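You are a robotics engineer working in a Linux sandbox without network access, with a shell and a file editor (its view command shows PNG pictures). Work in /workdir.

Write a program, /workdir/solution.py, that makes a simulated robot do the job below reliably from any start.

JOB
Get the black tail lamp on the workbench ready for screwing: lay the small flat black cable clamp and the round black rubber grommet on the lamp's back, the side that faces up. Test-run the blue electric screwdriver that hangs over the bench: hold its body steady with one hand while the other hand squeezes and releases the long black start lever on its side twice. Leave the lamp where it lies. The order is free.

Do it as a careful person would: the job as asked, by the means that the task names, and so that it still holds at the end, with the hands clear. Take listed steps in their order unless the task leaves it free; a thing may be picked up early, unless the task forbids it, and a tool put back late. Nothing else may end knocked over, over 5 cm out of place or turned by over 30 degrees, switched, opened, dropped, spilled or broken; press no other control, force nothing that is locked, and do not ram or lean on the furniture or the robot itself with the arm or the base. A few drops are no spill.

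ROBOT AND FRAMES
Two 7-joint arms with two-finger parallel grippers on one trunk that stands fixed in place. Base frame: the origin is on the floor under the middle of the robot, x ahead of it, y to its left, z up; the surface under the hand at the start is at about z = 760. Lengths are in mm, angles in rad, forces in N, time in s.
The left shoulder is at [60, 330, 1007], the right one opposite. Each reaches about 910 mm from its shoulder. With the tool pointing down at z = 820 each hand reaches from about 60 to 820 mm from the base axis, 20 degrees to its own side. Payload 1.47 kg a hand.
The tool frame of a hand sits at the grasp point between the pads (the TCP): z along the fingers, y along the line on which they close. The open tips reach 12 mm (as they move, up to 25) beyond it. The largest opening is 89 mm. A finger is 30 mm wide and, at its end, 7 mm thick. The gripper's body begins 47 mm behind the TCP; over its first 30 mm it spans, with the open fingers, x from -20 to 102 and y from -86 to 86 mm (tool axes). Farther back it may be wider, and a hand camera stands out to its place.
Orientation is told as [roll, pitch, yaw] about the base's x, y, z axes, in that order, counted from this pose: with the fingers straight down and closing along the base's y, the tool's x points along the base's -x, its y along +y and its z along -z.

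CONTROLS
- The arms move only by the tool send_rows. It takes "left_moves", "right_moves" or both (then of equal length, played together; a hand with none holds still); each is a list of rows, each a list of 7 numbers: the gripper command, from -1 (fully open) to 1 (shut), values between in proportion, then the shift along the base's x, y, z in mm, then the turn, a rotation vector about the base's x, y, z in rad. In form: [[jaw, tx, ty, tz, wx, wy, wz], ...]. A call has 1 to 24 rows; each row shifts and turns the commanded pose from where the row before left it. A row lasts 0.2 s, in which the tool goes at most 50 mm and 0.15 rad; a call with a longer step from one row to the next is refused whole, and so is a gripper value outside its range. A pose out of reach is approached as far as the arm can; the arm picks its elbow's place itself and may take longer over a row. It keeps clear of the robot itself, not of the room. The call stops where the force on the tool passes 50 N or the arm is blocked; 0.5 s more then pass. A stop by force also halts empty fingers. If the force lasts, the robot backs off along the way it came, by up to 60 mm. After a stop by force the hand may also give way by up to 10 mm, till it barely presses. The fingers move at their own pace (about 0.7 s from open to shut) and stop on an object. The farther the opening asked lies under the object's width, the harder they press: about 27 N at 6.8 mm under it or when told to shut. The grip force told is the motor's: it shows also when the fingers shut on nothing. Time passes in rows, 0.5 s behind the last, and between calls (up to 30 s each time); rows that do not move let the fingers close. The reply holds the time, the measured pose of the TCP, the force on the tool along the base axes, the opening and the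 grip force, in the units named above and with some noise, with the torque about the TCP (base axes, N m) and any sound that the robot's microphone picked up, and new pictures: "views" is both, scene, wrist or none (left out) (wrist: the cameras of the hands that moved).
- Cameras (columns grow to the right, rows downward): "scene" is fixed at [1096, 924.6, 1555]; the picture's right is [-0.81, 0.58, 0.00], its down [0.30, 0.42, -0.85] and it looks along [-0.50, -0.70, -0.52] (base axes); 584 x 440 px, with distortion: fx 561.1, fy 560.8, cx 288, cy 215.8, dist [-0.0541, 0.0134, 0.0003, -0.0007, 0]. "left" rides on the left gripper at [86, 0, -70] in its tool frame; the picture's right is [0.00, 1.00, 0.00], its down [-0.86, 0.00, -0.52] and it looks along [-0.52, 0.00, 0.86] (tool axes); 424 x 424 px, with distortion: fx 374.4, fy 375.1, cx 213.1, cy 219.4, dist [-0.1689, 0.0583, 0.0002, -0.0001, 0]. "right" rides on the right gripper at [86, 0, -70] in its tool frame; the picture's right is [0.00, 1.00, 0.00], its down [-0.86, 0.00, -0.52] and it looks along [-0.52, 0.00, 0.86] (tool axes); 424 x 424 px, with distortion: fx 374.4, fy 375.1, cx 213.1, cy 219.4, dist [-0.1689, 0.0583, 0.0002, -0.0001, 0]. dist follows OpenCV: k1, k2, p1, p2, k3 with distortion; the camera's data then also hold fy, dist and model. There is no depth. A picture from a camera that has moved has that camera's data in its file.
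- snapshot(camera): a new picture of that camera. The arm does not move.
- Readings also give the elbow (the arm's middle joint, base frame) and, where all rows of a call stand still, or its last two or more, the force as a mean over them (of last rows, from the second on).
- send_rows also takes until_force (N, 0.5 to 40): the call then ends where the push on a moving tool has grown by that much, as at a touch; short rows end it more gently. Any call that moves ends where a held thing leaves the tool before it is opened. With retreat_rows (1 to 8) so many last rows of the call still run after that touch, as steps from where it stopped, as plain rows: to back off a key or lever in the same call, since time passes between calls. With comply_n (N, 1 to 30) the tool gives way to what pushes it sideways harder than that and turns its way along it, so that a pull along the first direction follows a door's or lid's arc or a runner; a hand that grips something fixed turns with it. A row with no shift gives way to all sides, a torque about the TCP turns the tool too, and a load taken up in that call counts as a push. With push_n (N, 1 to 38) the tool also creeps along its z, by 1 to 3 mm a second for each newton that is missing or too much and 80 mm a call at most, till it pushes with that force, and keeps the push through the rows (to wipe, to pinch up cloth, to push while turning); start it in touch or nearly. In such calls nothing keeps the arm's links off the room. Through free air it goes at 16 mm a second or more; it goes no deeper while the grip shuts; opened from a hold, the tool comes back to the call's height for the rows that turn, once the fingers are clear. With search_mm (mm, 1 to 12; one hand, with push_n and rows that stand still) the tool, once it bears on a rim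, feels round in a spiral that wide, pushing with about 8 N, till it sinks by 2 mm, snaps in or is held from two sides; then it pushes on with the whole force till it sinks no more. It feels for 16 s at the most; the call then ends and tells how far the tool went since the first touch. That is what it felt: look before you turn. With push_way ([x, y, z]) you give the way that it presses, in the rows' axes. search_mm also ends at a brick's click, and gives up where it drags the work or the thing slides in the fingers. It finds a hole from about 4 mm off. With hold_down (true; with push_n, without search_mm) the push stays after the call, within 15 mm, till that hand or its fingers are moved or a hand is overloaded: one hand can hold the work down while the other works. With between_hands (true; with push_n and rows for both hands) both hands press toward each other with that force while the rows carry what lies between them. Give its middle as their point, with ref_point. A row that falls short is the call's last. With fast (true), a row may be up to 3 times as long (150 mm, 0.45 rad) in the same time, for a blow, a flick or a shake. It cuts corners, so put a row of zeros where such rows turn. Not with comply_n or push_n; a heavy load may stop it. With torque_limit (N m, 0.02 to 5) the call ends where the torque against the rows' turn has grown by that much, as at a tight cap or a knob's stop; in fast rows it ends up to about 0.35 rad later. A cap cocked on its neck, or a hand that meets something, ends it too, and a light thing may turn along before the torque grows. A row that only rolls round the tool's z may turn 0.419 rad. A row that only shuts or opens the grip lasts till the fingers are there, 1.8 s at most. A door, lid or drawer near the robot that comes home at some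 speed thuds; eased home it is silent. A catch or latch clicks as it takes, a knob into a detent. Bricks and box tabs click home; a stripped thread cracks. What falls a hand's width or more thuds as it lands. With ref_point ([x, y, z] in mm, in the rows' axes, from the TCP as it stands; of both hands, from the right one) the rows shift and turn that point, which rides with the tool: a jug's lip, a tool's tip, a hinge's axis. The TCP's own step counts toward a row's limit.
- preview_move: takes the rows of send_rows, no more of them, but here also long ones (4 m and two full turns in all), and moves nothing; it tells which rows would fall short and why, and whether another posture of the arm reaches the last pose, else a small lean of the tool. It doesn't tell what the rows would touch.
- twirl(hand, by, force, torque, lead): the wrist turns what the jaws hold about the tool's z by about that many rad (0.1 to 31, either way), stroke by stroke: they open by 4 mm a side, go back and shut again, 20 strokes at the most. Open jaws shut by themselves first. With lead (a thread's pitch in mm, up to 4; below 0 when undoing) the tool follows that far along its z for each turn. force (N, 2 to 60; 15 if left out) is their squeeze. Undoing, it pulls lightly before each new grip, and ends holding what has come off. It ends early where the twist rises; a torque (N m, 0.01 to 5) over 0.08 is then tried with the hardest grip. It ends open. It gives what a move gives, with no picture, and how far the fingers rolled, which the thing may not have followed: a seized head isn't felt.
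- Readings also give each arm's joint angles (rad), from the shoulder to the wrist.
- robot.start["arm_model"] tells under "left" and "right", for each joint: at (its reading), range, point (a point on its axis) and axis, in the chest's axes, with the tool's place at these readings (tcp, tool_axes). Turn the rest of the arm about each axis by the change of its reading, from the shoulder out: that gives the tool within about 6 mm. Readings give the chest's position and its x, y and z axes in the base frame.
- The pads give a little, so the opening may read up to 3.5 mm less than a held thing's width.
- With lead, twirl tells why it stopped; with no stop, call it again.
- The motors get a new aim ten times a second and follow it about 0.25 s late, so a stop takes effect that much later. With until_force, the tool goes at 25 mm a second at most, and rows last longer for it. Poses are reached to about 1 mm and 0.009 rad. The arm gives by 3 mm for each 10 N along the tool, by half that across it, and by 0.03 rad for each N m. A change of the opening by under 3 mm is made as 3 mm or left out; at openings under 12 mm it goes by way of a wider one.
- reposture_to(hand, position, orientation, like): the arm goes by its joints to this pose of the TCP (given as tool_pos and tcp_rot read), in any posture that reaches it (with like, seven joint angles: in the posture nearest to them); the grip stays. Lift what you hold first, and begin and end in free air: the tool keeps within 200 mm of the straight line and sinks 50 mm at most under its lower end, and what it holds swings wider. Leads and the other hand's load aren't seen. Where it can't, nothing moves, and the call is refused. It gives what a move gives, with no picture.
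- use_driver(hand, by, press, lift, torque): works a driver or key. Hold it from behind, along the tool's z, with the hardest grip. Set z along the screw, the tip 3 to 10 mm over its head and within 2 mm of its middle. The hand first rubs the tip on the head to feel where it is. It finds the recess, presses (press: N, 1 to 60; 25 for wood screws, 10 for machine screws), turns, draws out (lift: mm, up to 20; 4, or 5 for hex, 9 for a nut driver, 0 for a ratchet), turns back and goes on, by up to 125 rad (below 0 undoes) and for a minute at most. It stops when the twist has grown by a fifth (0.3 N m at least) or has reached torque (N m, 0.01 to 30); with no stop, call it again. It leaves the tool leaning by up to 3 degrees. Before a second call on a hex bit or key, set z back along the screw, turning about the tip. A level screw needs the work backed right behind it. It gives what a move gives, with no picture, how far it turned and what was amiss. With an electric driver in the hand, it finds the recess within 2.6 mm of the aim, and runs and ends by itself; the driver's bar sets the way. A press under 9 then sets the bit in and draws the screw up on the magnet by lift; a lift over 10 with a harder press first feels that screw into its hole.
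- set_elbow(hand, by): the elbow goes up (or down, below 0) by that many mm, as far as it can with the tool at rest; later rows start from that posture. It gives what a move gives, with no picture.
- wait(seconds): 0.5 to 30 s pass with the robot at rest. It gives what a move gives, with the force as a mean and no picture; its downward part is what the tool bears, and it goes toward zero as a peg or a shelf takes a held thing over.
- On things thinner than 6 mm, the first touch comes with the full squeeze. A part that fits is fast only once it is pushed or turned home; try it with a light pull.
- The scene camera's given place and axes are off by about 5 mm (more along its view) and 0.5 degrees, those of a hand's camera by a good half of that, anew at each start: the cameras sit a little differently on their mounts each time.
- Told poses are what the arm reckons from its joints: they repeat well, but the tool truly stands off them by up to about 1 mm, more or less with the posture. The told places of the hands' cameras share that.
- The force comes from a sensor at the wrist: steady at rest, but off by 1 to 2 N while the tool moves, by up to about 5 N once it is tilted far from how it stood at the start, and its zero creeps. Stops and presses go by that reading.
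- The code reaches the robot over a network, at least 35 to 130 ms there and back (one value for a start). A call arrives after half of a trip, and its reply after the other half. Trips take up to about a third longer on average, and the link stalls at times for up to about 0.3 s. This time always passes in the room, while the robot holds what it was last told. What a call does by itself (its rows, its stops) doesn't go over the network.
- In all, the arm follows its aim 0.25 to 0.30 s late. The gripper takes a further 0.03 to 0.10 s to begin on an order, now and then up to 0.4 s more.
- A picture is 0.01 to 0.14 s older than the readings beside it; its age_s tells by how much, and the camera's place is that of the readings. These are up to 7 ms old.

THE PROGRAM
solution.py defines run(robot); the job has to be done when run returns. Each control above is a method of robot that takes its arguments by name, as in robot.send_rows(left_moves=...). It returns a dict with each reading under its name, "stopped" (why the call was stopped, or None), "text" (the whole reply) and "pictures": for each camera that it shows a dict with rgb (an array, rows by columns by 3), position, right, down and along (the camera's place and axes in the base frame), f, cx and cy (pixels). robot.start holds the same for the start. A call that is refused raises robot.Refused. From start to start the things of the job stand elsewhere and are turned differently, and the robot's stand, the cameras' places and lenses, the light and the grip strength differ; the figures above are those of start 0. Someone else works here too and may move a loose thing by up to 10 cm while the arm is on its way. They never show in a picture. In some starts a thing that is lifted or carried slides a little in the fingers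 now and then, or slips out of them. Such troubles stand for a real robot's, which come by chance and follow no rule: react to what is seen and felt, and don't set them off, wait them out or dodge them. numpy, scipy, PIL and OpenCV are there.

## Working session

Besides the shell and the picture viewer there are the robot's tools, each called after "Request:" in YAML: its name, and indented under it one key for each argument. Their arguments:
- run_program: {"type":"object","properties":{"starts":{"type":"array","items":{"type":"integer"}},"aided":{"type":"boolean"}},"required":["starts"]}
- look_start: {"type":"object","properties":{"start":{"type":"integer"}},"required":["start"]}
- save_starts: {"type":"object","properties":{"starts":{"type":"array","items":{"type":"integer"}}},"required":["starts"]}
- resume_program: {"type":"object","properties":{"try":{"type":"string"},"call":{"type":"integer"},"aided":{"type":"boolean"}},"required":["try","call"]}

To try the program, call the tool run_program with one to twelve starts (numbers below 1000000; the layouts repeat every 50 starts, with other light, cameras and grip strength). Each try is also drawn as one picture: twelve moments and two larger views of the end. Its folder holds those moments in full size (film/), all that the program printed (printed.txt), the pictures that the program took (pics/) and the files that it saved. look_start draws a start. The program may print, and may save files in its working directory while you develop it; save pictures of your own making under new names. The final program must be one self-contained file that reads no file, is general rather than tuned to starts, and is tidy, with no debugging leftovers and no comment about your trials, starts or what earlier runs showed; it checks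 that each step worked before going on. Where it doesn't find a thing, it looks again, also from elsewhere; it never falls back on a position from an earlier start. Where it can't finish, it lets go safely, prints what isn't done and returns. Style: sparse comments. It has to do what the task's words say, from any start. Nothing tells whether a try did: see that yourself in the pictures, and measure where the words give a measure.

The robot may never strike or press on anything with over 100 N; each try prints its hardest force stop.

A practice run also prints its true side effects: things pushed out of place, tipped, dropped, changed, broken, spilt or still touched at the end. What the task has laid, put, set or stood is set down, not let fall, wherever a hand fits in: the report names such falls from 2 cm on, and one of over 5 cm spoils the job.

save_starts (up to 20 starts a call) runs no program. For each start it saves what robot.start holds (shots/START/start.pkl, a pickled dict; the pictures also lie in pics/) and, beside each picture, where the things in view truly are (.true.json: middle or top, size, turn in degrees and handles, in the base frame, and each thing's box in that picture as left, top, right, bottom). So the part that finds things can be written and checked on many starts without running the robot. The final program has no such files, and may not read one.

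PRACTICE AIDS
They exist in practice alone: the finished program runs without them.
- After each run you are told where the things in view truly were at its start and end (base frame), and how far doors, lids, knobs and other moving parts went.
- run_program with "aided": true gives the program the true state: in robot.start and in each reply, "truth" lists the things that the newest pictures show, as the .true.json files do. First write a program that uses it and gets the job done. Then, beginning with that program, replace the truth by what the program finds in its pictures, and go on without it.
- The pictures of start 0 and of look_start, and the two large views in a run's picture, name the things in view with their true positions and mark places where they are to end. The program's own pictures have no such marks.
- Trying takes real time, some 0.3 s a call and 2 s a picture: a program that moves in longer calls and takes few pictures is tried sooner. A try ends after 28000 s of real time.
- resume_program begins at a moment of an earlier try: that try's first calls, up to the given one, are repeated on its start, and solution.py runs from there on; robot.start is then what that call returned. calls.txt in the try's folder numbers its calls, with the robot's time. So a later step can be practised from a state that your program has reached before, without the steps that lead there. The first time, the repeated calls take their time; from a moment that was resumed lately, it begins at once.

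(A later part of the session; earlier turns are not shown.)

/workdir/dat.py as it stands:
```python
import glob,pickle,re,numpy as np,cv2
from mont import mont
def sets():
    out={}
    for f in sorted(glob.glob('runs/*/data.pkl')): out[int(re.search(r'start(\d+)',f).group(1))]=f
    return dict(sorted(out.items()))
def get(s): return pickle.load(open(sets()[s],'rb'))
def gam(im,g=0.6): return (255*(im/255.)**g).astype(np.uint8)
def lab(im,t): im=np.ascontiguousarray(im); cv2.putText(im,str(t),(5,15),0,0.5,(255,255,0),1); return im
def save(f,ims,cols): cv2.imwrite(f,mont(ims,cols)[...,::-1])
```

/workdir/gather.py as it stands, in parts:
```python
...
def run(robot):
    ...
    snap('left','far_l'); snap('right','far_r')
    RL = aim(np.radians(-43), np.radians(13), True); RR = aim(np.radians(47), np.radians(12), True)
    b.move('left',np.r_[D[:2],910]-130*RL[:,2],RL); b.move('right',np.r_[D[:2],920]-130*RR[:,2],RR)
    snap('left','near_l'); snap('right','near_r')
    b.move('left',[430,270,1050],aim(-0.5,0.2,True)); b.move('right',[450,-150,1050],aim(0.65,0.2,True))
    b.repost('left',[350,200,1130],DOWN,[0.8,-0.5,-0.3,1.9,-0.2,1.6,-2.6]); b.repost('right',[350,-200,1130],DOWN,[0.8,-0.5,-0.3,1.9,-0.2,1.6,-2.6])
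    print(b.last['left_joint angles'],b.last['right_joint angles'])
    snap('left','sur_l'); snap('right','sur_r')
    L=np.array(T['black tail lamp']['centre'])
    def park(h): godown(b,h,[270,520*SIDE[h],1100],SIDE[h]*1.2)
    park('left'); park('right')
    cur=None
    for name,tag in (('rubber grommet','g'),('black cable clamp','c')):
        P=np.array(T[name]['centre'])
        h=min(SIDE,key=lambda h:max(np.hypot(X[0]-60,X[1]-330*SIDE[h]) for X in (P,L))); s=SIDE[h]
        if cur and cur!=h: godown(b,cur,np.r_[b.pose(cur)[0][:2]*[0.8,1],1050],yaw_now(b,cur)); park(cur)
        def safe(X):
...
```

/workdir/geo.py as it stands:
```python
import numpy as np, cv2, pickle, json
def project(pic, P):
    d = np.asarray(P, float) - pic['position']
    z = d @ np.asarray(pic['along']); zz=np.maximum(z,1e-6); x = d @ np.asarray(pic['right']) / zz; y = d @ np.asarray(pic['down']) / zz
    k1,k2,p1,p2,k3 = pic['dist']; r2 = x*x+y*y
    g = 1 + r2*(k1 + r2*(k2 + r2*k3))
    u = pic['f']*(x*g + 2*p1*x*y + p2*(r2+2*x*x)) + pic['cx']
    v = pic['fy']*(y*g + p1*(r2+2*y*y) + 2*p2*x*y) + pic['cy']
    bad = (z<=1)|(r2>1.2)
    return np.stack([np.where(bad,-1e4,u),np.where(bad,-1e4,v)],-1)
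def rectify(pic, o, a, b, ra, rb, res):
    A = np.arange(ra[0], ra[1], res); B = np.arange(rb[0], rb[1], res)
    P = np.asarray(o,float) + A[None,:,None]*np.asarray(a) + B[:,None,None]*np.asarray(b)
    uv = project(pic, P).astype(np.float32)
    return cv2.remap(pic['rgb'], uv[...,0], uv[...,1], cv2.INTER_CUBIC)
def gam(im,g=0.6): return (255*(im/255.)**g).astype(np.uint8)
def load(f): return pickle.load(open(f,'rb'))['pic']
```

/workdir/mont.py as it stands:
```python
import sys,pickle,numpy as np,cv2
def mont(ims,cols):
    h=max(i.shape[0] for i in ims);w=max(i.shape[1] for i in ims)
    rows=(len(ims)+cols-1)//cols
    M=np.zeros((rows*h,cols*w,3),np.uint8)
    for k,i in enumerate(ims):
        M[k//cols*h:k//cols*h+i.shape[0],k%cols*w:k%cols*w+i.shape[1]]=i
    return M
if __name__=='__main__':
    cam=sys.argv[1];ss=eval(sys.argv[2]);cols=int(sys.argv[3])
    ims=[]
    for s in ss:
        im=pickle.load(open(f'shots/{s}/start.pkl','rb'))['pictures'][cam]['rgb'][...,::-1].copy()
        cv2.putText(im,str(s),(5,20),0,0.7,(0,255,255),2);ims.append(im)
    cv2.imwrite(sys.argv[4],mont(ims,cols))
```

View /workdir/v/a.png

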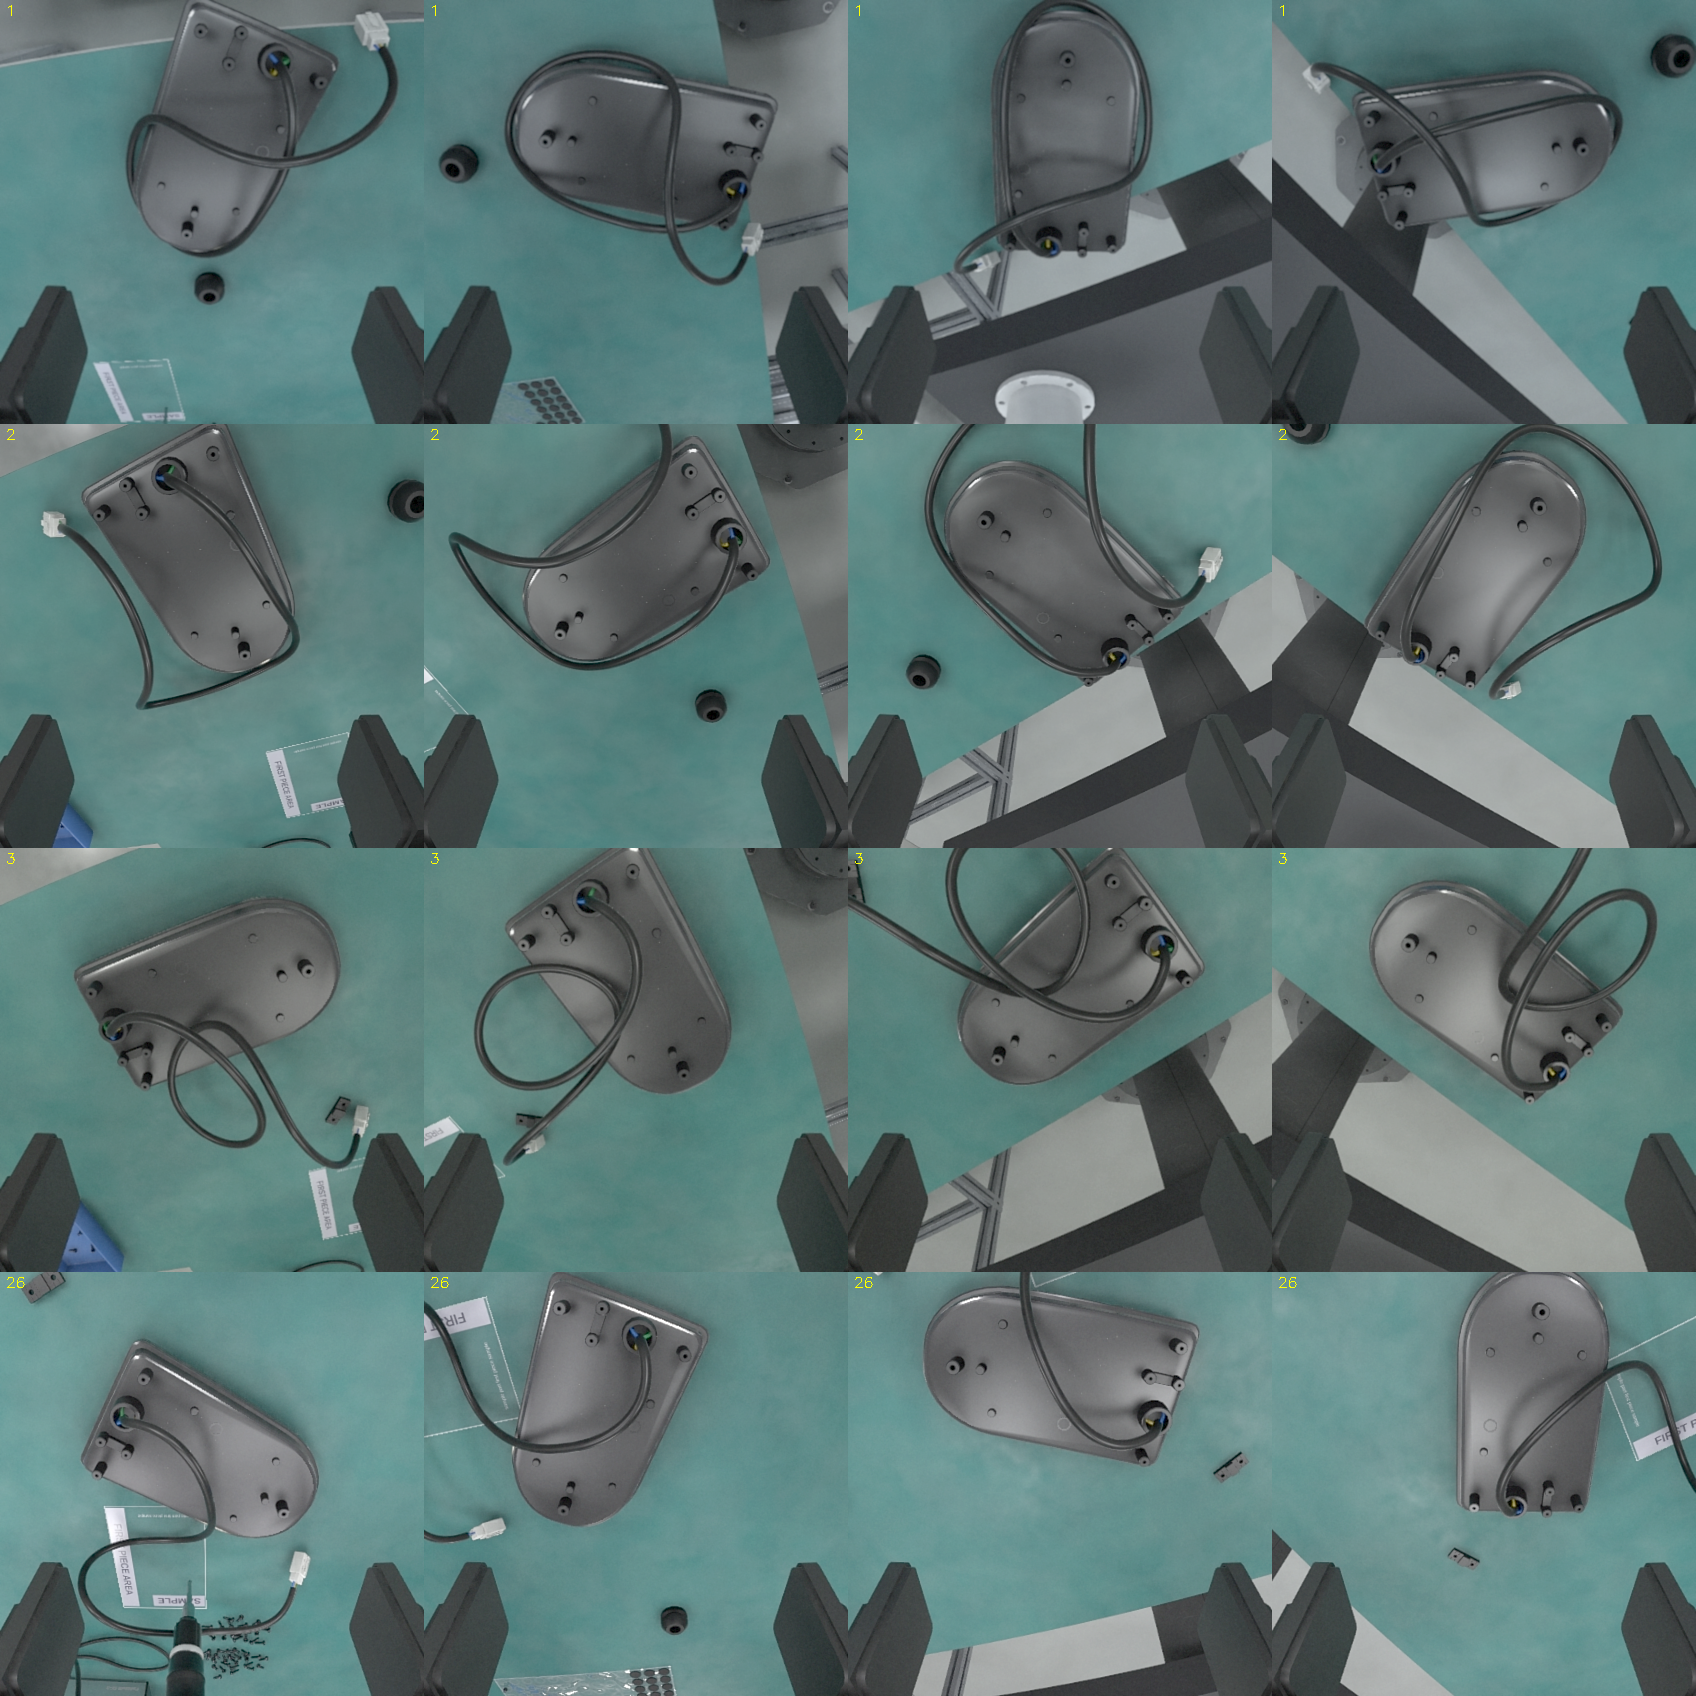

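View /workdir/v/b.png

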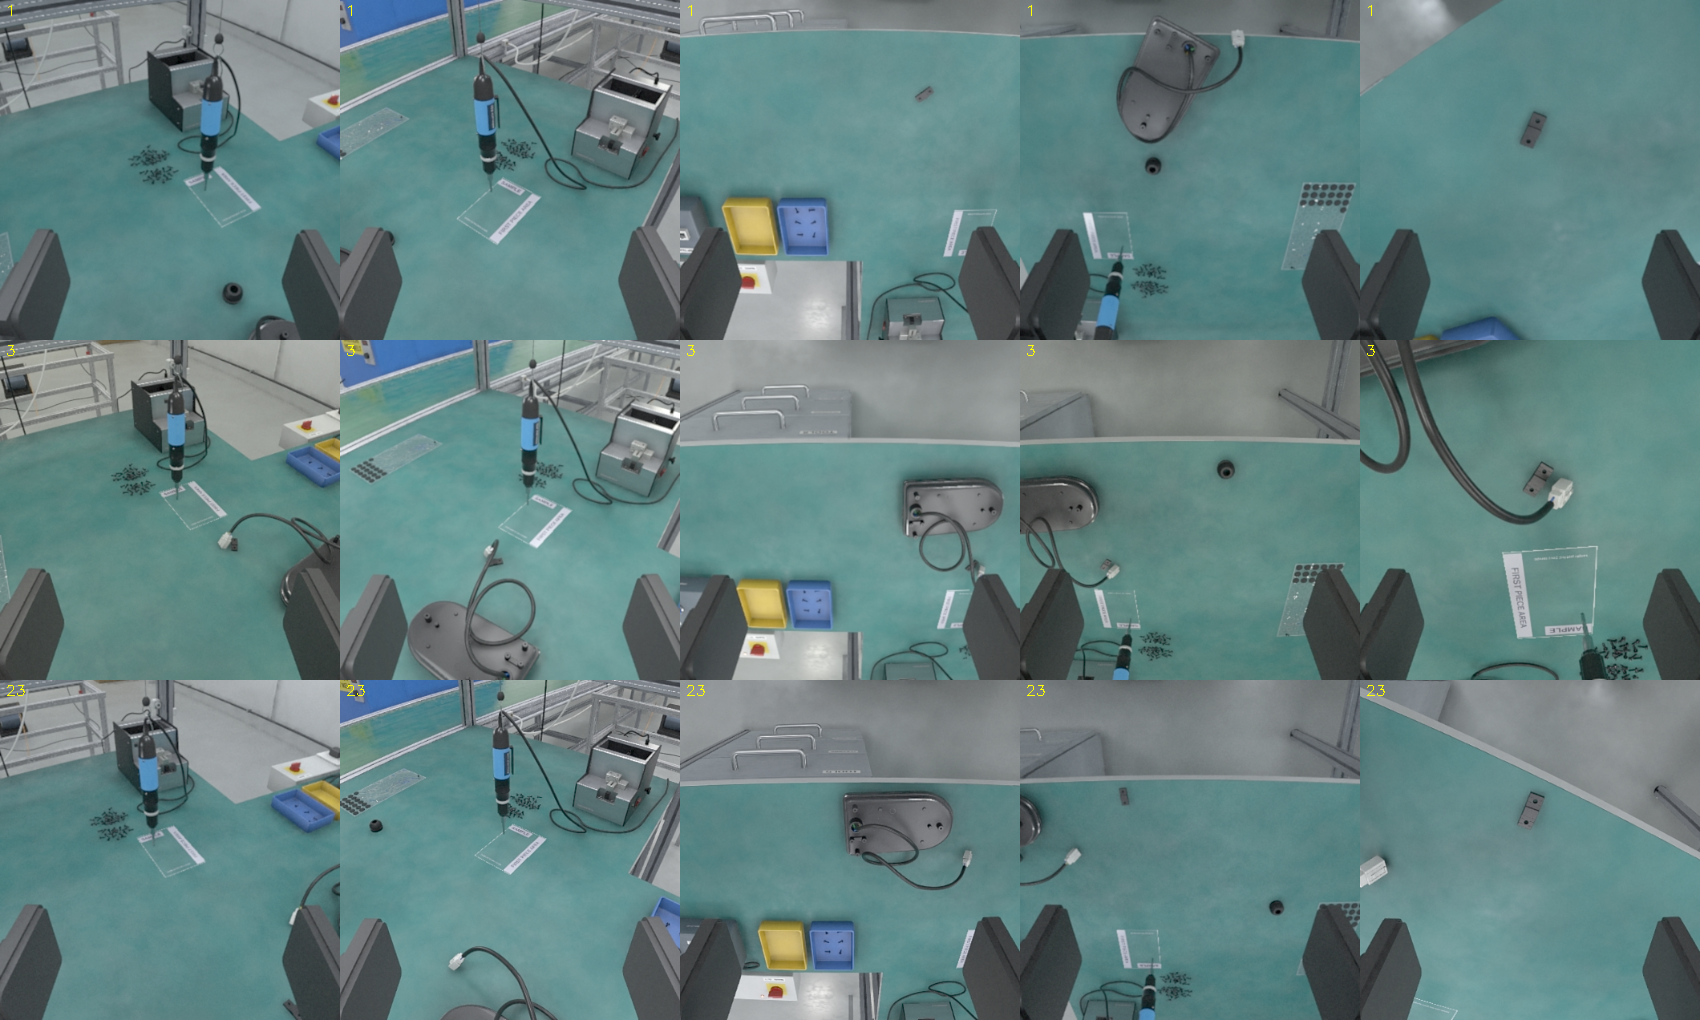

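```bash
cd /workdir; python3 - <<'E'
from dat import *
from geo import project
def chroma(rgb):
    f=cv2.GaussianBlur(rgb.astype(np.float32),(0,0),0.8)
    return (f[...,1]-f[...,0])/(f[...,1]+f[...,0]+8)
import itertools
for s in sets():
    d=get(s)['pics']
    o=[]
    for k in ('sur_l','sur_r','lampg0'):
        c=chroma(d[k]['rgb']); m=c>0.2
        o.append((k,np.percentile(c[m],[5,50,95]).round(2).tolist(),np.median(d[k]['rgb'][m],0).tolist(),np.percentile(c[~m],[5,50,95]).round(2).tolist()))
    print(s,o)
xs=np.arange(-65,65,.5); ys=np.arange(95,-95,-.5)
ims=[]
for z in (765,775,785,794,806):
    acc=[];gr=[]
    for s in sets():
        D=get(s); L=D['truth']['black tail lamp']; a=np.radians(L['yaw'])
        X,Y=np.meshgrid(xs,ys); P=np.stack([L['centre'][0]+X*np.cos(a)-Y*np.sin(a),L['centre'][1]+X*np.sin(a)+Y*np.cos(a),0*X+z],-1)
        for k,p in D['pics'].items():
            if k.startswith('lamp'):
                uv=project(p,P).astype(np.float32); c=chroma(p['rgb']); cm=np.median(c[c>0.2])
                acc.append(cv2.remap(np.clip(1.5-2*c/cm,0,1),uv[...,0],uv[...,1],1,borderValue=1))
                gr.append(cv2.remap(p['rgb'][...,0].astype(np.float32),uv[...,0],uv[...,1],1,borderValue=60))
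    for im in (np.percentile(acc,15,0)*255, np.clip(np.mean(gr,0)*2.5,0,255)):
        im=cv2.resize(np.dstack([im]*3).astype(np.uint8),None,fx=1.5,fy=1.5)
        for y in range(-90,91,10): cv2.line(im,(0,(95-y)*3),(390 if y==0 else 10,(95-y)*3),(255,0,0)); cv2.putText(im,str(y),(10,(95-y)*3+3),0,0.33,(255,0,0))
        for x in range(-60,61,10): cv2.line(im,((x+65)*3,0),((x+65)*3,570 if x%50==0 else 10),(255,0,0))
        ims.append(lab(im,z))
save('v/a.png',ims[0::2]+ims[1::2],5)
E
```

```text
0 [('sur_l', [0.23, 0.27, 0.34], [49.0, 89.0, 86.0], [0.0, 0.03, 0.16]), ('sur_r', [0.22, 0.26, 0.31], [65.0, 115.0, 112.0], [-0.02, 0.02, 0.16]), ('lampg0', [0.23, 0.28, 0.35], [46.0, 86.0, 83.0], [-0.01, 0.02, 0.17])]
1 [('sur_l', [0.24, 0.3, 0.37], [42.0, 83.0, 83.0], [0.03, 0.06, 0.18]), ('sur_r', [0.24, 0.27, 0.32], [56.0, 101.0, 101.0], [-0.09, 0.03, 0.17]), ('lampg0', [0.24, 0.29, 0.34], [47.0, 90.0, 91.0], [0.03, 0.05, 0.14])]
2 [('sur_l', [0.23, 0.27, 0.34], [51.0, 93.0, 89.0], [0.01, 0.03, 0.17]), ('sur_r', [0.23, 0.28, 0.33], [53.0, 99.0, 97.0], [0.01, 0.04, 0.16]), ('lampg0', [0.22, 0.27, 0.32], [48.0, 86.0, 83.0], [0.01, 0.02, 0.18])]
3 [('sur_l', [0.23, 0.28, 0.35], [47.0, 87.0, 81.0], [0.01, 0.03, 0.15]), ('sur_r', [0.23, 0.28, 0.33], [56.0, 104.0, 101.0], [0.01, 0.03, 0.14]), ('lampg0', [0.22, 0.27, 0.32], [47.0, 85.0, 79.0], [0.0, 0.02, 0.17])]
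23 [('sur_l', [0.24, 0.29, 0.35], [45.0, 84.0, 84.0], [0.03, 0.04, 0.11]), ('sur_r', [0.23, 0.28, 0.33], [47.0, 88.0, 88.0], [0.0, 0.03, 0.15]), ('lampg0', [0.22, 0.28, 0.35], [45.0, 83.0, 84.0], [0.01, 0.03, 0.15])]
26 [('sur_l', [0.22, 0.26, 0.33], [60.0, 105.0, 103.0], [0.0, 0.02, 0.15]), ('sur_r', [0.26, 0.3, 0.35], [56.0, 108.0, 112.0], [0.04, 0.06, 0.12]), ('lampg0', [0.22, 0.27, 0.33], [59.0, 105.0, 102.0], [-0.0, 0.02, 0.17])]
```

View /workdir/v/a.png

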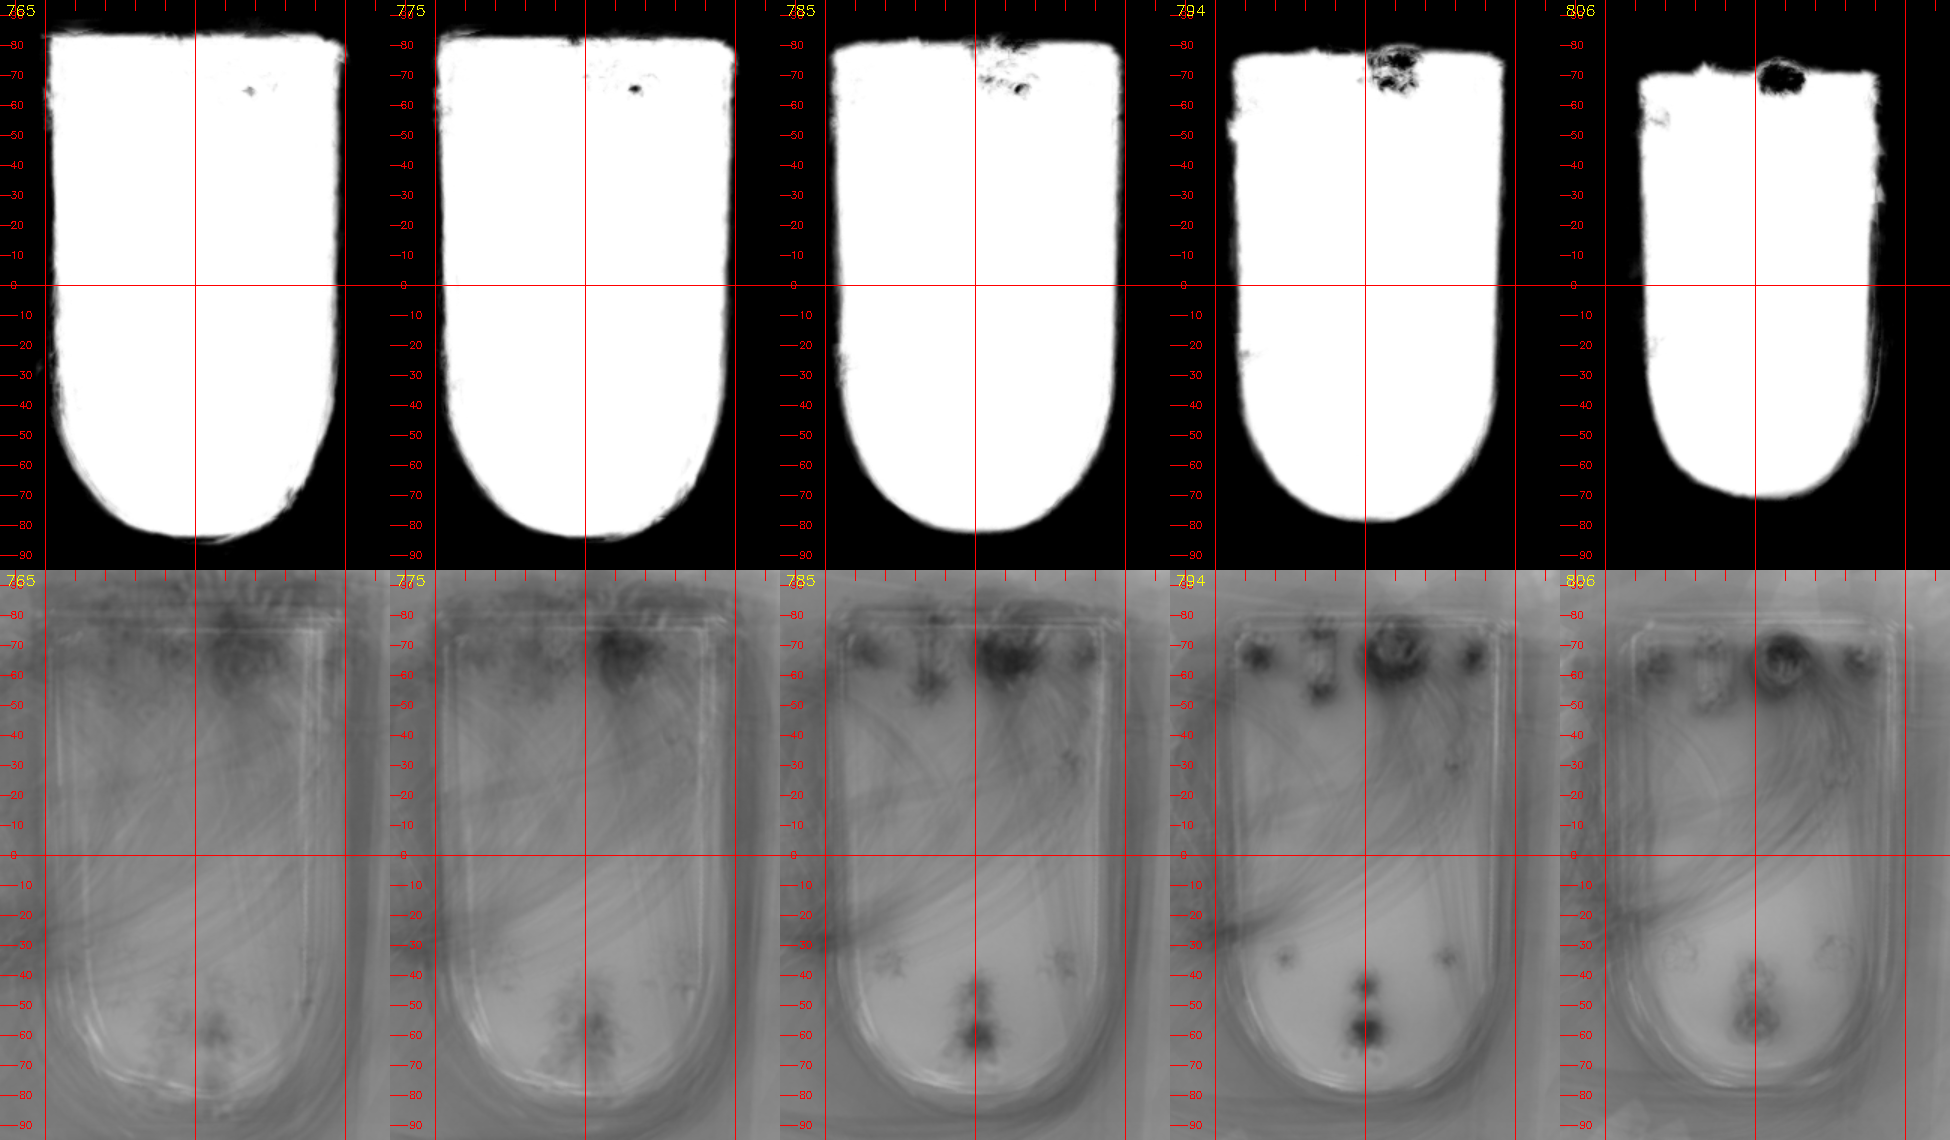

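```bash
cd /workdir; cat > vis.py <<'E'
import cv2
import numpy as np
from scipy import ndimage
from scipy.optimize import minimize

BENCH = 760.0
BACK = BENCH + 34


def unit(angle):
    return np.array([np.cos(angle), np.sin(angle), 0.0])


def turn_z(angle):
    c, s = np.cos(angle), np.sin(angle)
    return np.array([[c, -s, 0], [s, c, 0], [0, 0, 1.0]])


def ring(radius, z, n=20):
    return np.array([radius * unit(a) + [0, 0, z] for a in np.arange(n) * 2 * np.pi / n])


def box(x, y, z0, z1):
    return np.array([[i * x / 2, j * y / 2, z] for i in (-1, 1) for j in (-1, 1) for z in (z0, z1)])


def lamp_outline(inset, z):
    nose = [[(47 - inset) * np.cos(a), -36 - (47 - inset) * np.sin(a), z] for a in np.linspace(0, np.pi, 15)]
    heel = [[-50 + inset, 78 - inset, z], [-45 + inset, 83 - inset, z],
            [45 - inset, 83 - inset, z], [50 - inset, 78 - inset, z]]
    return np.array(nose + heel)


LAMP = np.vstack([lamp_outline(2, 5), lamp_outline(0, 14), lamp_outline(2.5, 28), lamp_outline(6, 34)])
GROMMET = np.vstack([ring(13, 0), ring(14, 4), ring(14, 11), ring(10, 19)])
CLAMP = np.vstack([box(11, 28, 0, 3.5), box(11, 9, 0, 6)])


def posed(shape, pose, z=BENCH):
    return shape @ turn_z(pose[2]).T + [pose[0], pose[1], z]


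class View:
    """One picture with its camera, and the pixel maps drawn from it."""

    def __init__(self, pic, axes=None, opening=None):
        self.rgb = np.asarray(pic['rgb'])
        self.origin = np.asarray(pic['position'], float)
        self.frame = np.array([pic['right'], pic['down'], pic['along']], float)
        self.focal = np.array([pic['f'], pic.get('fy', pic['f'])])
        self.centre = np.array([pic['cx'], pic['cy']])
        self.dist = np.asarray(pic.get('dist', np.zeros(5)), float)
        self.axes = np.eye(3) if axes is None else axes
        self.mount = np.zeros(3)
        self.smooth = cv2.GaussianBlur(self.rgb.astype(np.float32), (0, 0), 0.8)
        r, g, b = cv2.split(self.smooth)
        chroma = (g - r) / (g + r + 8)
        green = (chroma > 0.17) & (b < 1.35 * g)
        self.mat = np.median(self.smooth[green], 0) if green.sum() > 500 else np.array([50, 90, 88.0])
        level = (self.mat[1] - self.mat[0]) / (self.mat[1] + self.mat[0] + 8)
        self.off_mat = np.clip((level - 0.05 - chroma) / (level - 0.13), 0, 1).astype(np.float32)
        dim = np.clip((1.25 - g / self.mat[1]) / 0.35, 0, 1)
        murky = np.clip((0.55 - g / self.mat[1]) / 0.2, 0, 1)
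        self.black = np.maximum(self.off_mat * dim, murky).astype(np.float32)
        self.open = np.ones(g.shape, np.float32)
        if opening is not None:
            self.hide_fingers(opening)

    def place(self):
        return self.origin + self.axes @ self.mount

    def project(self, points):
        p = (points - self.place()) @ self.frame.T
        depth = np.maximum(p[..., 2], 1e-3)
        x, y = p[..., 0] / depth, p[..., 1] / depth
        k1, k2, p1, p2, k3 = self.dist
        r2 = np.minimum(x * x + y * y, 1.3)
        gain = 1 + r2 * (k1 + r2 * (k2 + r2 * k3))
        u = x * gain + 2 * p1 * x * y + p2 * (r2 + 2 * x * x)
        v = y * gain + p1 * (r2 + 2 * y * y) + 2 * p2 * x * y
        return np.clip(np.stack([u, v], -1) * self.focal + self.centre, -3000, 3000).astype(np.float32)

    def ray(self, pixel):
        k = np.array([[self.focal[0], 0, self.centre[0]], [0, self.focal[1], self.centre[1]], [0, 0, 1]])
        x, y = cv2.undistortPoints(np.array([[pixel]], float), k, self.dist)[0, 0]
        way = np.array([x, y, 1.0]) @ self.frame
        return way / np.linalg.norm(way)

    def hull(self, points):
        return cv2.convexHull(self.project(points))[:, 0]

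    def hull_mask(self, points):
        mask = np.zeros(self.rgb.shape[:2], np.uint8)
        return cv2.fillConvexPoly(mask, np.round(self.hull(points)).astype(np.int32), 1)

    def hide_fingers(self, opening):
        tcp = self.origin - self.axes @ [86, 0, -70]
        for side in (-1, 1):
            finger = np.array([[x, side * (opening / 2 + y), tip_reach(opening) + z] for x in (-18, 19)
                               for y, z in ((-4, 3), (11, 3), (24, -35), (24, -55), (-4, -55))])
            self.open[self.hull_mask(tcp + finger @ self.axes.T) > 0] = 0


def tip_reach(opening):
    return 12 - 42.0 + np.sqrt(55 ** 2 - (35.5 - (88.8 - opening) / 2) ** 2)


def sample(image, pixels):
    grid = pixels.reshape(-1, pixels.shape[-2], 2) if pixels.ndim > 2 else pixels[None]
    values = cv2.remap(image, np.ascontiguousarray(grid, np.float32), None, cv2.INTER_LINEAR)
    return values.reshape(pixels.shape[:-1] + image.shape[2:])


def plane(centre, half, step, z):
    xs = centre[0] + np.arange(-half[0], half[0] + step / 2, step)
    ys = centre[1] + np.arange(-half[1], half[1] + step / 2, step)
    return np.stack(np.broadcast_arrays(xs[None], ys[:, None], float(z)), -1)


def outline_contrast(view, image, points, reach):
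    """Mean step of image across the outline of points, and the share of the outline in view."""
    hull = view.hull(points)
    loop = np.vstack([hull, hull[:1]])
    along = np.r_[0, np.cumsum(np.linalg.norm(np.diff(loop, axis=0), axis=1))]
    at = (np.arange(96) + 0.5) / 96 * along[-1]
    rim = np.stack([np.interp(at, along, loop[:, i]) for i in (0, 1)], -1)
    tangent = np.roll(rim, -1, 0) - np.roll(rim, 1, 0)
    out = tangent[:, ::-1] * [1, -1] / (np.linalg.norm(tangent, axis=1, keepdims=True) + 1e-6)
    out *= np.sign(np.sum(out * (rim - rim.mean(0))))
    pixels = reach * view.focal[0] / np.linalg.norm(points.mean(0) - view.place())
    offsets = pixels * np.array([0.15, 0.4, 0.7, 1.0])[:, None, None] * out
    seen = sample(view.open, rim + offsets).min(0)
    step = (sample(image, rim - offsets) - sample(image, rim + offsets)).mean(0)
    return float(step @ seen / max(seen.sum(), 30)), float(seen.mean())


def descend(cost, start, steps):
    simplex = np.vstack([start, start + np.diag(steps)])
    found = minimize(cost, start, method='Nelder-Mead',
                     options={'initial_simplex': simplex, 'xatol': 0.02, 'fatol': 2e-4, 'maxfev': 300})
    return found.x, -found.fun


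def fit_shape(views, shape, pose, reaches, layer='black', z=BENCH, align=False):
    """Refine x, y, turn of a convex shape; with align also the camera's sideways offset on its mount."""
    span = np.abs(shape[:, :2]).max()

    def cost(q):
        if align:
            for view in views:
                view.mount = np.array([q[3], q[4], 0])
        points = posed(shape, [q[0], q[1], q[2] / span], z)
        marks = np.array([outline_contrast(v, getattr(v, layer), points, reach) for v in views])
        return -marks[:, 0] @ marks[:, 1] / max(marks[:, 1].sum(), 0.5)

    q = np.r_[pose[:2], pose[2] * span, views[0].mount[:2] if align else []]
    for reach in reaches:
        q, score = descend(cost, q, np.full(len(q), reach / 2))
    cost(q)
    return np.array([q[0], q[1], q[2] / span]), score


def footprint(shape, angle, step, half, grow=0.0):
    size = 2 * int(half / step) + 1
    corners = cv2.convexHull((posed(shape, [0, 0, angle])[:, :2] / step + size // 2).astype(np.float32))
    mask = cv2.fillConvexPoly(np.zeros((size, size), np.uint8), np.round(corners * 16).astype(np.int32), 1, shift=4)
    return (ndimage.distance_transform_edt(1 - mask) * step <= grow).astype(np.float32)


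def top_map(views, grid, layer):
    """Mean over the views of a pixel map, laid on a level grid, and where any view saw it."""
    total, weight = 0, 0
    for view in views:
        pixels = view.project(grid)
        seen = sample(view.open, pixels)
        total = total + seen * sample(getattr(view, layer), pixels)
        weight = weight + seen
    return (total / np.maximum(weight, 1e-3)).astype(np.float32), (weight > 0.5).astype(np.float32)


def candidates(views, shape, centre, half, step, z, angles, count, layer='black', keep=None):
    """Poses where a blob of the shape's plan stands on free mat, best first."""
    grid = plane(centre, half, step, z)
    blob, seen = top_map(views, grid, layer)
    span = np.linalg.norm(shape[:, :2], axis=1).max()
    scores = []
    for angle in angles:
        inner = footprint(shape, angle, step, span + 16)
        moat = footprint(shape, angle, step, span + 16, 7 + span / 12) - footprint(shape, angle, step, span + 16, 2)
        means = [cv2.filter2D(blob * seen, -1, k) / np.maximum(cv2.filter2D(seen, -1, k), 0.6 * k.sum())
                 for k in (inner, moat)]
        scores.append(means[0] - means[1])
    best, which = np.max(scores, 0), np.argmax(scores, 0)
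    if keep is not None:
        best[~keep(grid)] = 0
    poses = []
    for _ in range(count):
        i = np.unravel_index(best.argmax(), best.shape)
        if best[i] < 0.15:
            break
        poses.append(np.array([*grid[i][:2], angles[which[i]]]))
        best[np.linalg.norm(grid - grid[i], axis=-1) < span] = 0
    return poses


def find_lamp(views, centre, half):
    fits = []
    for pose in candidates(views, LAMP, centre, half, 4, BACK - 8, np.radians(np.arange(0, 360, 10)), 2, 'off_mat'):
        fits += [fit_shape(views, LAMP, pose + [0, 0, flip], (10, 4), 'off_mat') for flip in (0, np.pi)]
    return sorted(fits, key=lambda fit: -fit[1])
E
python3 - <<'E'
from dat import *
from vis import *
import time
def V(p): return View(p,p['tcp'][1],p['opening'])
ims=[]
for s in sets():
    D=get(s); d=D['pics']; T=D['truth']
    sur=[V(d['sur_l']),V(d['sur_r'])]
    t=time.time(); f=find_lamp(sur,(500,0),(260,480)); L=T['black tail lamp']
    def err(p,L,mod=360): return (p[:2]-L['centre'][:2]).round(1).tolist(), round((np.degrees(p[2])-L['yaw']+mod/2)%mod-mod/2,1)
    print(s,'lamp',[(err(p,L),round(sc,2)) for p,sc in f],round(time.time()-t,1))
    for tag in 'gc':
        if f'lamp{tag}0' not in d: continue
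        vs=[V(d[f'lamp{tag}{k}']) for k in range(4)]
        p,sc=fit_shape(vs,LAMP,f[0][0],(8,3),'off_mat',align=True); print('    orbit',err(p,L),round(sc,2),vs[0].mount.round(1),[round(outline_contrast(v,v.off_mat,posed(LAMP,p),3)[0],2) for v in vs])
    for name,shape,z,ang,tag in (('rubber grommet',GROMMET,770,[0],'g'),('black cable clamp',CLAMP,763,np.radians(np.arange(0,180,15)),'c')):
        t=time.time()
        cs=candidates(sur,shape,(500,0),(260,480),1.5,z,ang,5)
        fs=sorted([fit_shape(sur,shape,c,(4,)) for c in cs],key=lambda f:-f[1])
        print('   ',tag,[(err(p,T[name],180)[0],round(sc,2)) for p,sc in fs[:4]],round(time.time()-t,1))
        vs=[V(d[f'{tag}{k}']) for k in range(3)]
        c=candidates(vs,shape,T[name]['centre'],(60,60),1,z,ang,1)[0]
        p,sc=fit_shape(vs,shape,c,(5,2),align=True); print('        near',err(p,T[name],180),round(sc,2),vs[0].mount.round(1))
E
```

```text
0 lamp [(([1.5, 1.7], np.float64(1.5)), np.float64(0.67)), (([104.7, -605.6], np.float64(-49.1)), np.float64(0.41)), (([2.9, 3.2], np.float64(-176.2)), np.float64(0.37)), (([106.8, -606.2], np.float64(129.7)), np.float64(0.26))] 0.4
    orbit ([0.5, -0.4], np.float64(0.4)) 0.68 [-1.  -1.3  0. ] [0.69, 0.67, 0.69, 0.67]
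    g [([3.7, -0.5], np.float64(0.55)), ([198.1, 518.7], np.float64(0.29)), ([156.2, 205.7], np.float64(0.29)), ([239.2, -247.9], np.float64(0.24))] 0.2
        near ([-0.2, -0.6], np.float64(-42.2)) 0.82 [-2.  -1.7  0. ]
    c [([-1.2, 1.9], np.float64(0.67)), ([69.0, -504.9], np.float64(0.52)), ([122.8, -432.8], np.float64(0.43)), ([105.2, -432.5], np.float64(0.42))] 0.5
        near ([0.5, -0.7], np.float64(0.2)) 0.74 [-0.9 -1.7  0. ]
1 lamp [(([248.5, -543.2], np.float64(-154.5)), np.float64(0.42)), (([412.2, -414.3], np.float64(-64.7)), np.float64(0.33)), (([411.6, -412.5], np.float64(119.1)), np.float64(0.3)), (([250.9, -542.8], np.float64(29.3)), np.float64(0.24))] 0.4
    orbit ([246.7, -540.4], np.float64(-153.6)) 0.0 [-0.8  1.2  0. ] [0.0, 0.0, 0.01, 0.0]
    g [([1.1, 0.7], np.float64(0.76)), ([251.1, -335.2], np.float64(0.41)), ([-120.8, -231.2], np.float64(0.32)), ([245.2, -93.0], np.float64(0.3))] 0.2
        near ([0.5, -0.7], np.float64(-85.0)) 0.8 [ 0.6 -2.4  0. ]
    c [([0.5, 0.3], np.float64(0.73)), ([356.5, -307.2], np.float64(0.55)), ([194.6, -326.1], np.float64(0.53)), ([274.2, -255.1], np.float64(0.5))] 0.5
        near ([-0.2, -0.8], np.float64(-0.9)) 0.7 [ 1.6 -2.4  0. ]
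2 lamp [(([2.8, -1.2], np.float64(0.1)), np.float64(0.42)), (([216.2, -384.1], np.float64(170.5)), np.float64(0.41)), (([217.9, -383.9], np.float64(-5.5)), np.float64(0.26)), (([1.9, -8.8], np.float64(176.2)), np.float64(0.26))] 0.4
    orbit ([1.0, 0.4], np.float64(-0.4)) 0.51 [2.6 3.3 0. ] [0.49, 0.5, 0.44, 0.59]
    orbit ([0.6, -0.6], np.float64(0.5)) 0.58 [ 1.7 -0.9  0. ] [0.48, 0.75, 0.63, 0.47]
    g [([1.8, -4.3], np.float64(0.82)), ([176.4, 260.4], np.float64(0.35)), ([131.0, -524.3], np.float64(0.29)), ([194.9, -543.7], np.float64(0.28))] 0.2
        near ([-0.1, 0.4], np.float64(-68.1)) 0.82 [1.7 3.2 0. ]
    c [([5.6, 1.1], np.float64(0.71)), ([57.6, 784.8], np.float64(0.49)), ([106.7, 41.5], np.float64(0.46)), ([140.7, 41.4], np.float64(0.44))] 0.5
        near ([-0.6, 0.7], np.float64(0.7)) 0.7 [ 1.1 -1.8  0. ]
3 lamp [(([257.8, -347.2], np.float64(-94.3)), np.float64(0.5)), (([4.8, 3.4], np.float64(0.6)), np.float64(0.45)), (([255.3, -346.9], np.float64(81.2)), np.float64(0.34)), (([3.6, -2.4], np.float64(-177.8)), np.float64(0.27))] 0.4
    orbit ([257.8, -347.2], np.float64(-94.3)) -0.0 [0. 0. 0.] [0.0, 0.0, 0.0, 0.0]
    g [([-2.6, 2.6], np.float64(0.83)), ([197.0, -210.3], np.float64(0.3)), ([247.7, -602.6], np.float64(0.24)), ([30.2, -355.1], np.float64(0.21))] 0.2
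        near ([-0.1, 0.5], np.float64(-46.5)) 0.81 [-1.9 -1.2  0. ]
    c [([0.0, 1.0], np.float64(0.6)), ([93.7, -374.2], np.float64(0.48)), ([87.3, -374.2], np.float64(0.48)), ([121.5, -374.3], np.float64(0.47))] 0.6
        near ([-0.0, 0.7], np.float64(1.0)) 0.62 [-1.  -1.2  0. ]
23 lamp [(([2.3, -1.7], np.float64(1.1)), np.float64(0.55)), (([300.0, -213.0], np.float64(-93.2)), np.float64(0.46)), (([2.7, -6.6], np.float64(176.2)), np.float64(0.29)), (([297.2, -212.7], np.float64(86.9)), np.float64(0.28))] 0.4
    orbit ([-0.2, 2.1], np.float64(0.4)) 0.42 [-4.1 -0.6  0. ] [0.52, 0.46, 0.33, 0.37]
    orbit ([-0.5, -0.9], np.float64(0.5)) 0.35 [-1.   2.4  0. ] [0.45, 0.33, 0.28, 0.34]
    g [([-4.3, 0.8], np.float64(0.73)), ([-214.3, -561.3], np.float64(0.35)), ([-133.7, -555.7], np.float64(0.34)), ([48.0, -668.4], np.float64(0.24))] 0.2
        near ([-0.0, -0.4], np.float64(40.1)) 0.78 [-3.9 -0.5  0. ]
    c [([-3.7, -0.1], np.float64(0.66)), ([260.5, -307.1], np.float64(0.46)), ([314.7, -389.3], np.float64(0.45)), ([301.6, -389.5], np.float64(0.44))] 0.5
        near ([-0.1, 0.6], np.float64(0.5)) 0.8 [1.6 0.5 0. ]
26 lamp [(([92.5, -468.9], np.float64(-59.2)), np.float64(0.47)), (([5.1, -2.0], np.float64(0.1)), np.float64(0.37)), (([89.7, -468.5], np.float64(116.0)), np.float64(0.33)), (([-1.6, -8.6], np.float64(167.0)), np.float64(0.29))] 0.4
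    orbit ([93.0, -467.6], np.float64(-58.3)) 0.0 [ 4.5 -1.2  0. ] [0.0, 0.02, 0.0, 0.0]
    g [([0.2, 0.2], np.float64(0.77)), ([58.1, -659.2], np.float64(0.24)), ([-96.0, -329.4], np.float64(0.22)), ([41.2, -693.8], np.float64(0.13))] 0.2
        near ([0.5, -0.4], np.float64(0.5)) 0.77 [ 1.2 -1.3  0. ]
    c [([138.7, -372.8], np.float64(0.58)), ([-0.3, 1.2], np.float64(0.55)), ([210.8, -318.3], np.float64(0.47)), ([183.7, -318.3], np.float64(0.46))] 0.5
        near ([0.3, -0.1], np.float64(-0.2)) 0.78 [ 1.9 -1.1  0. ]
```

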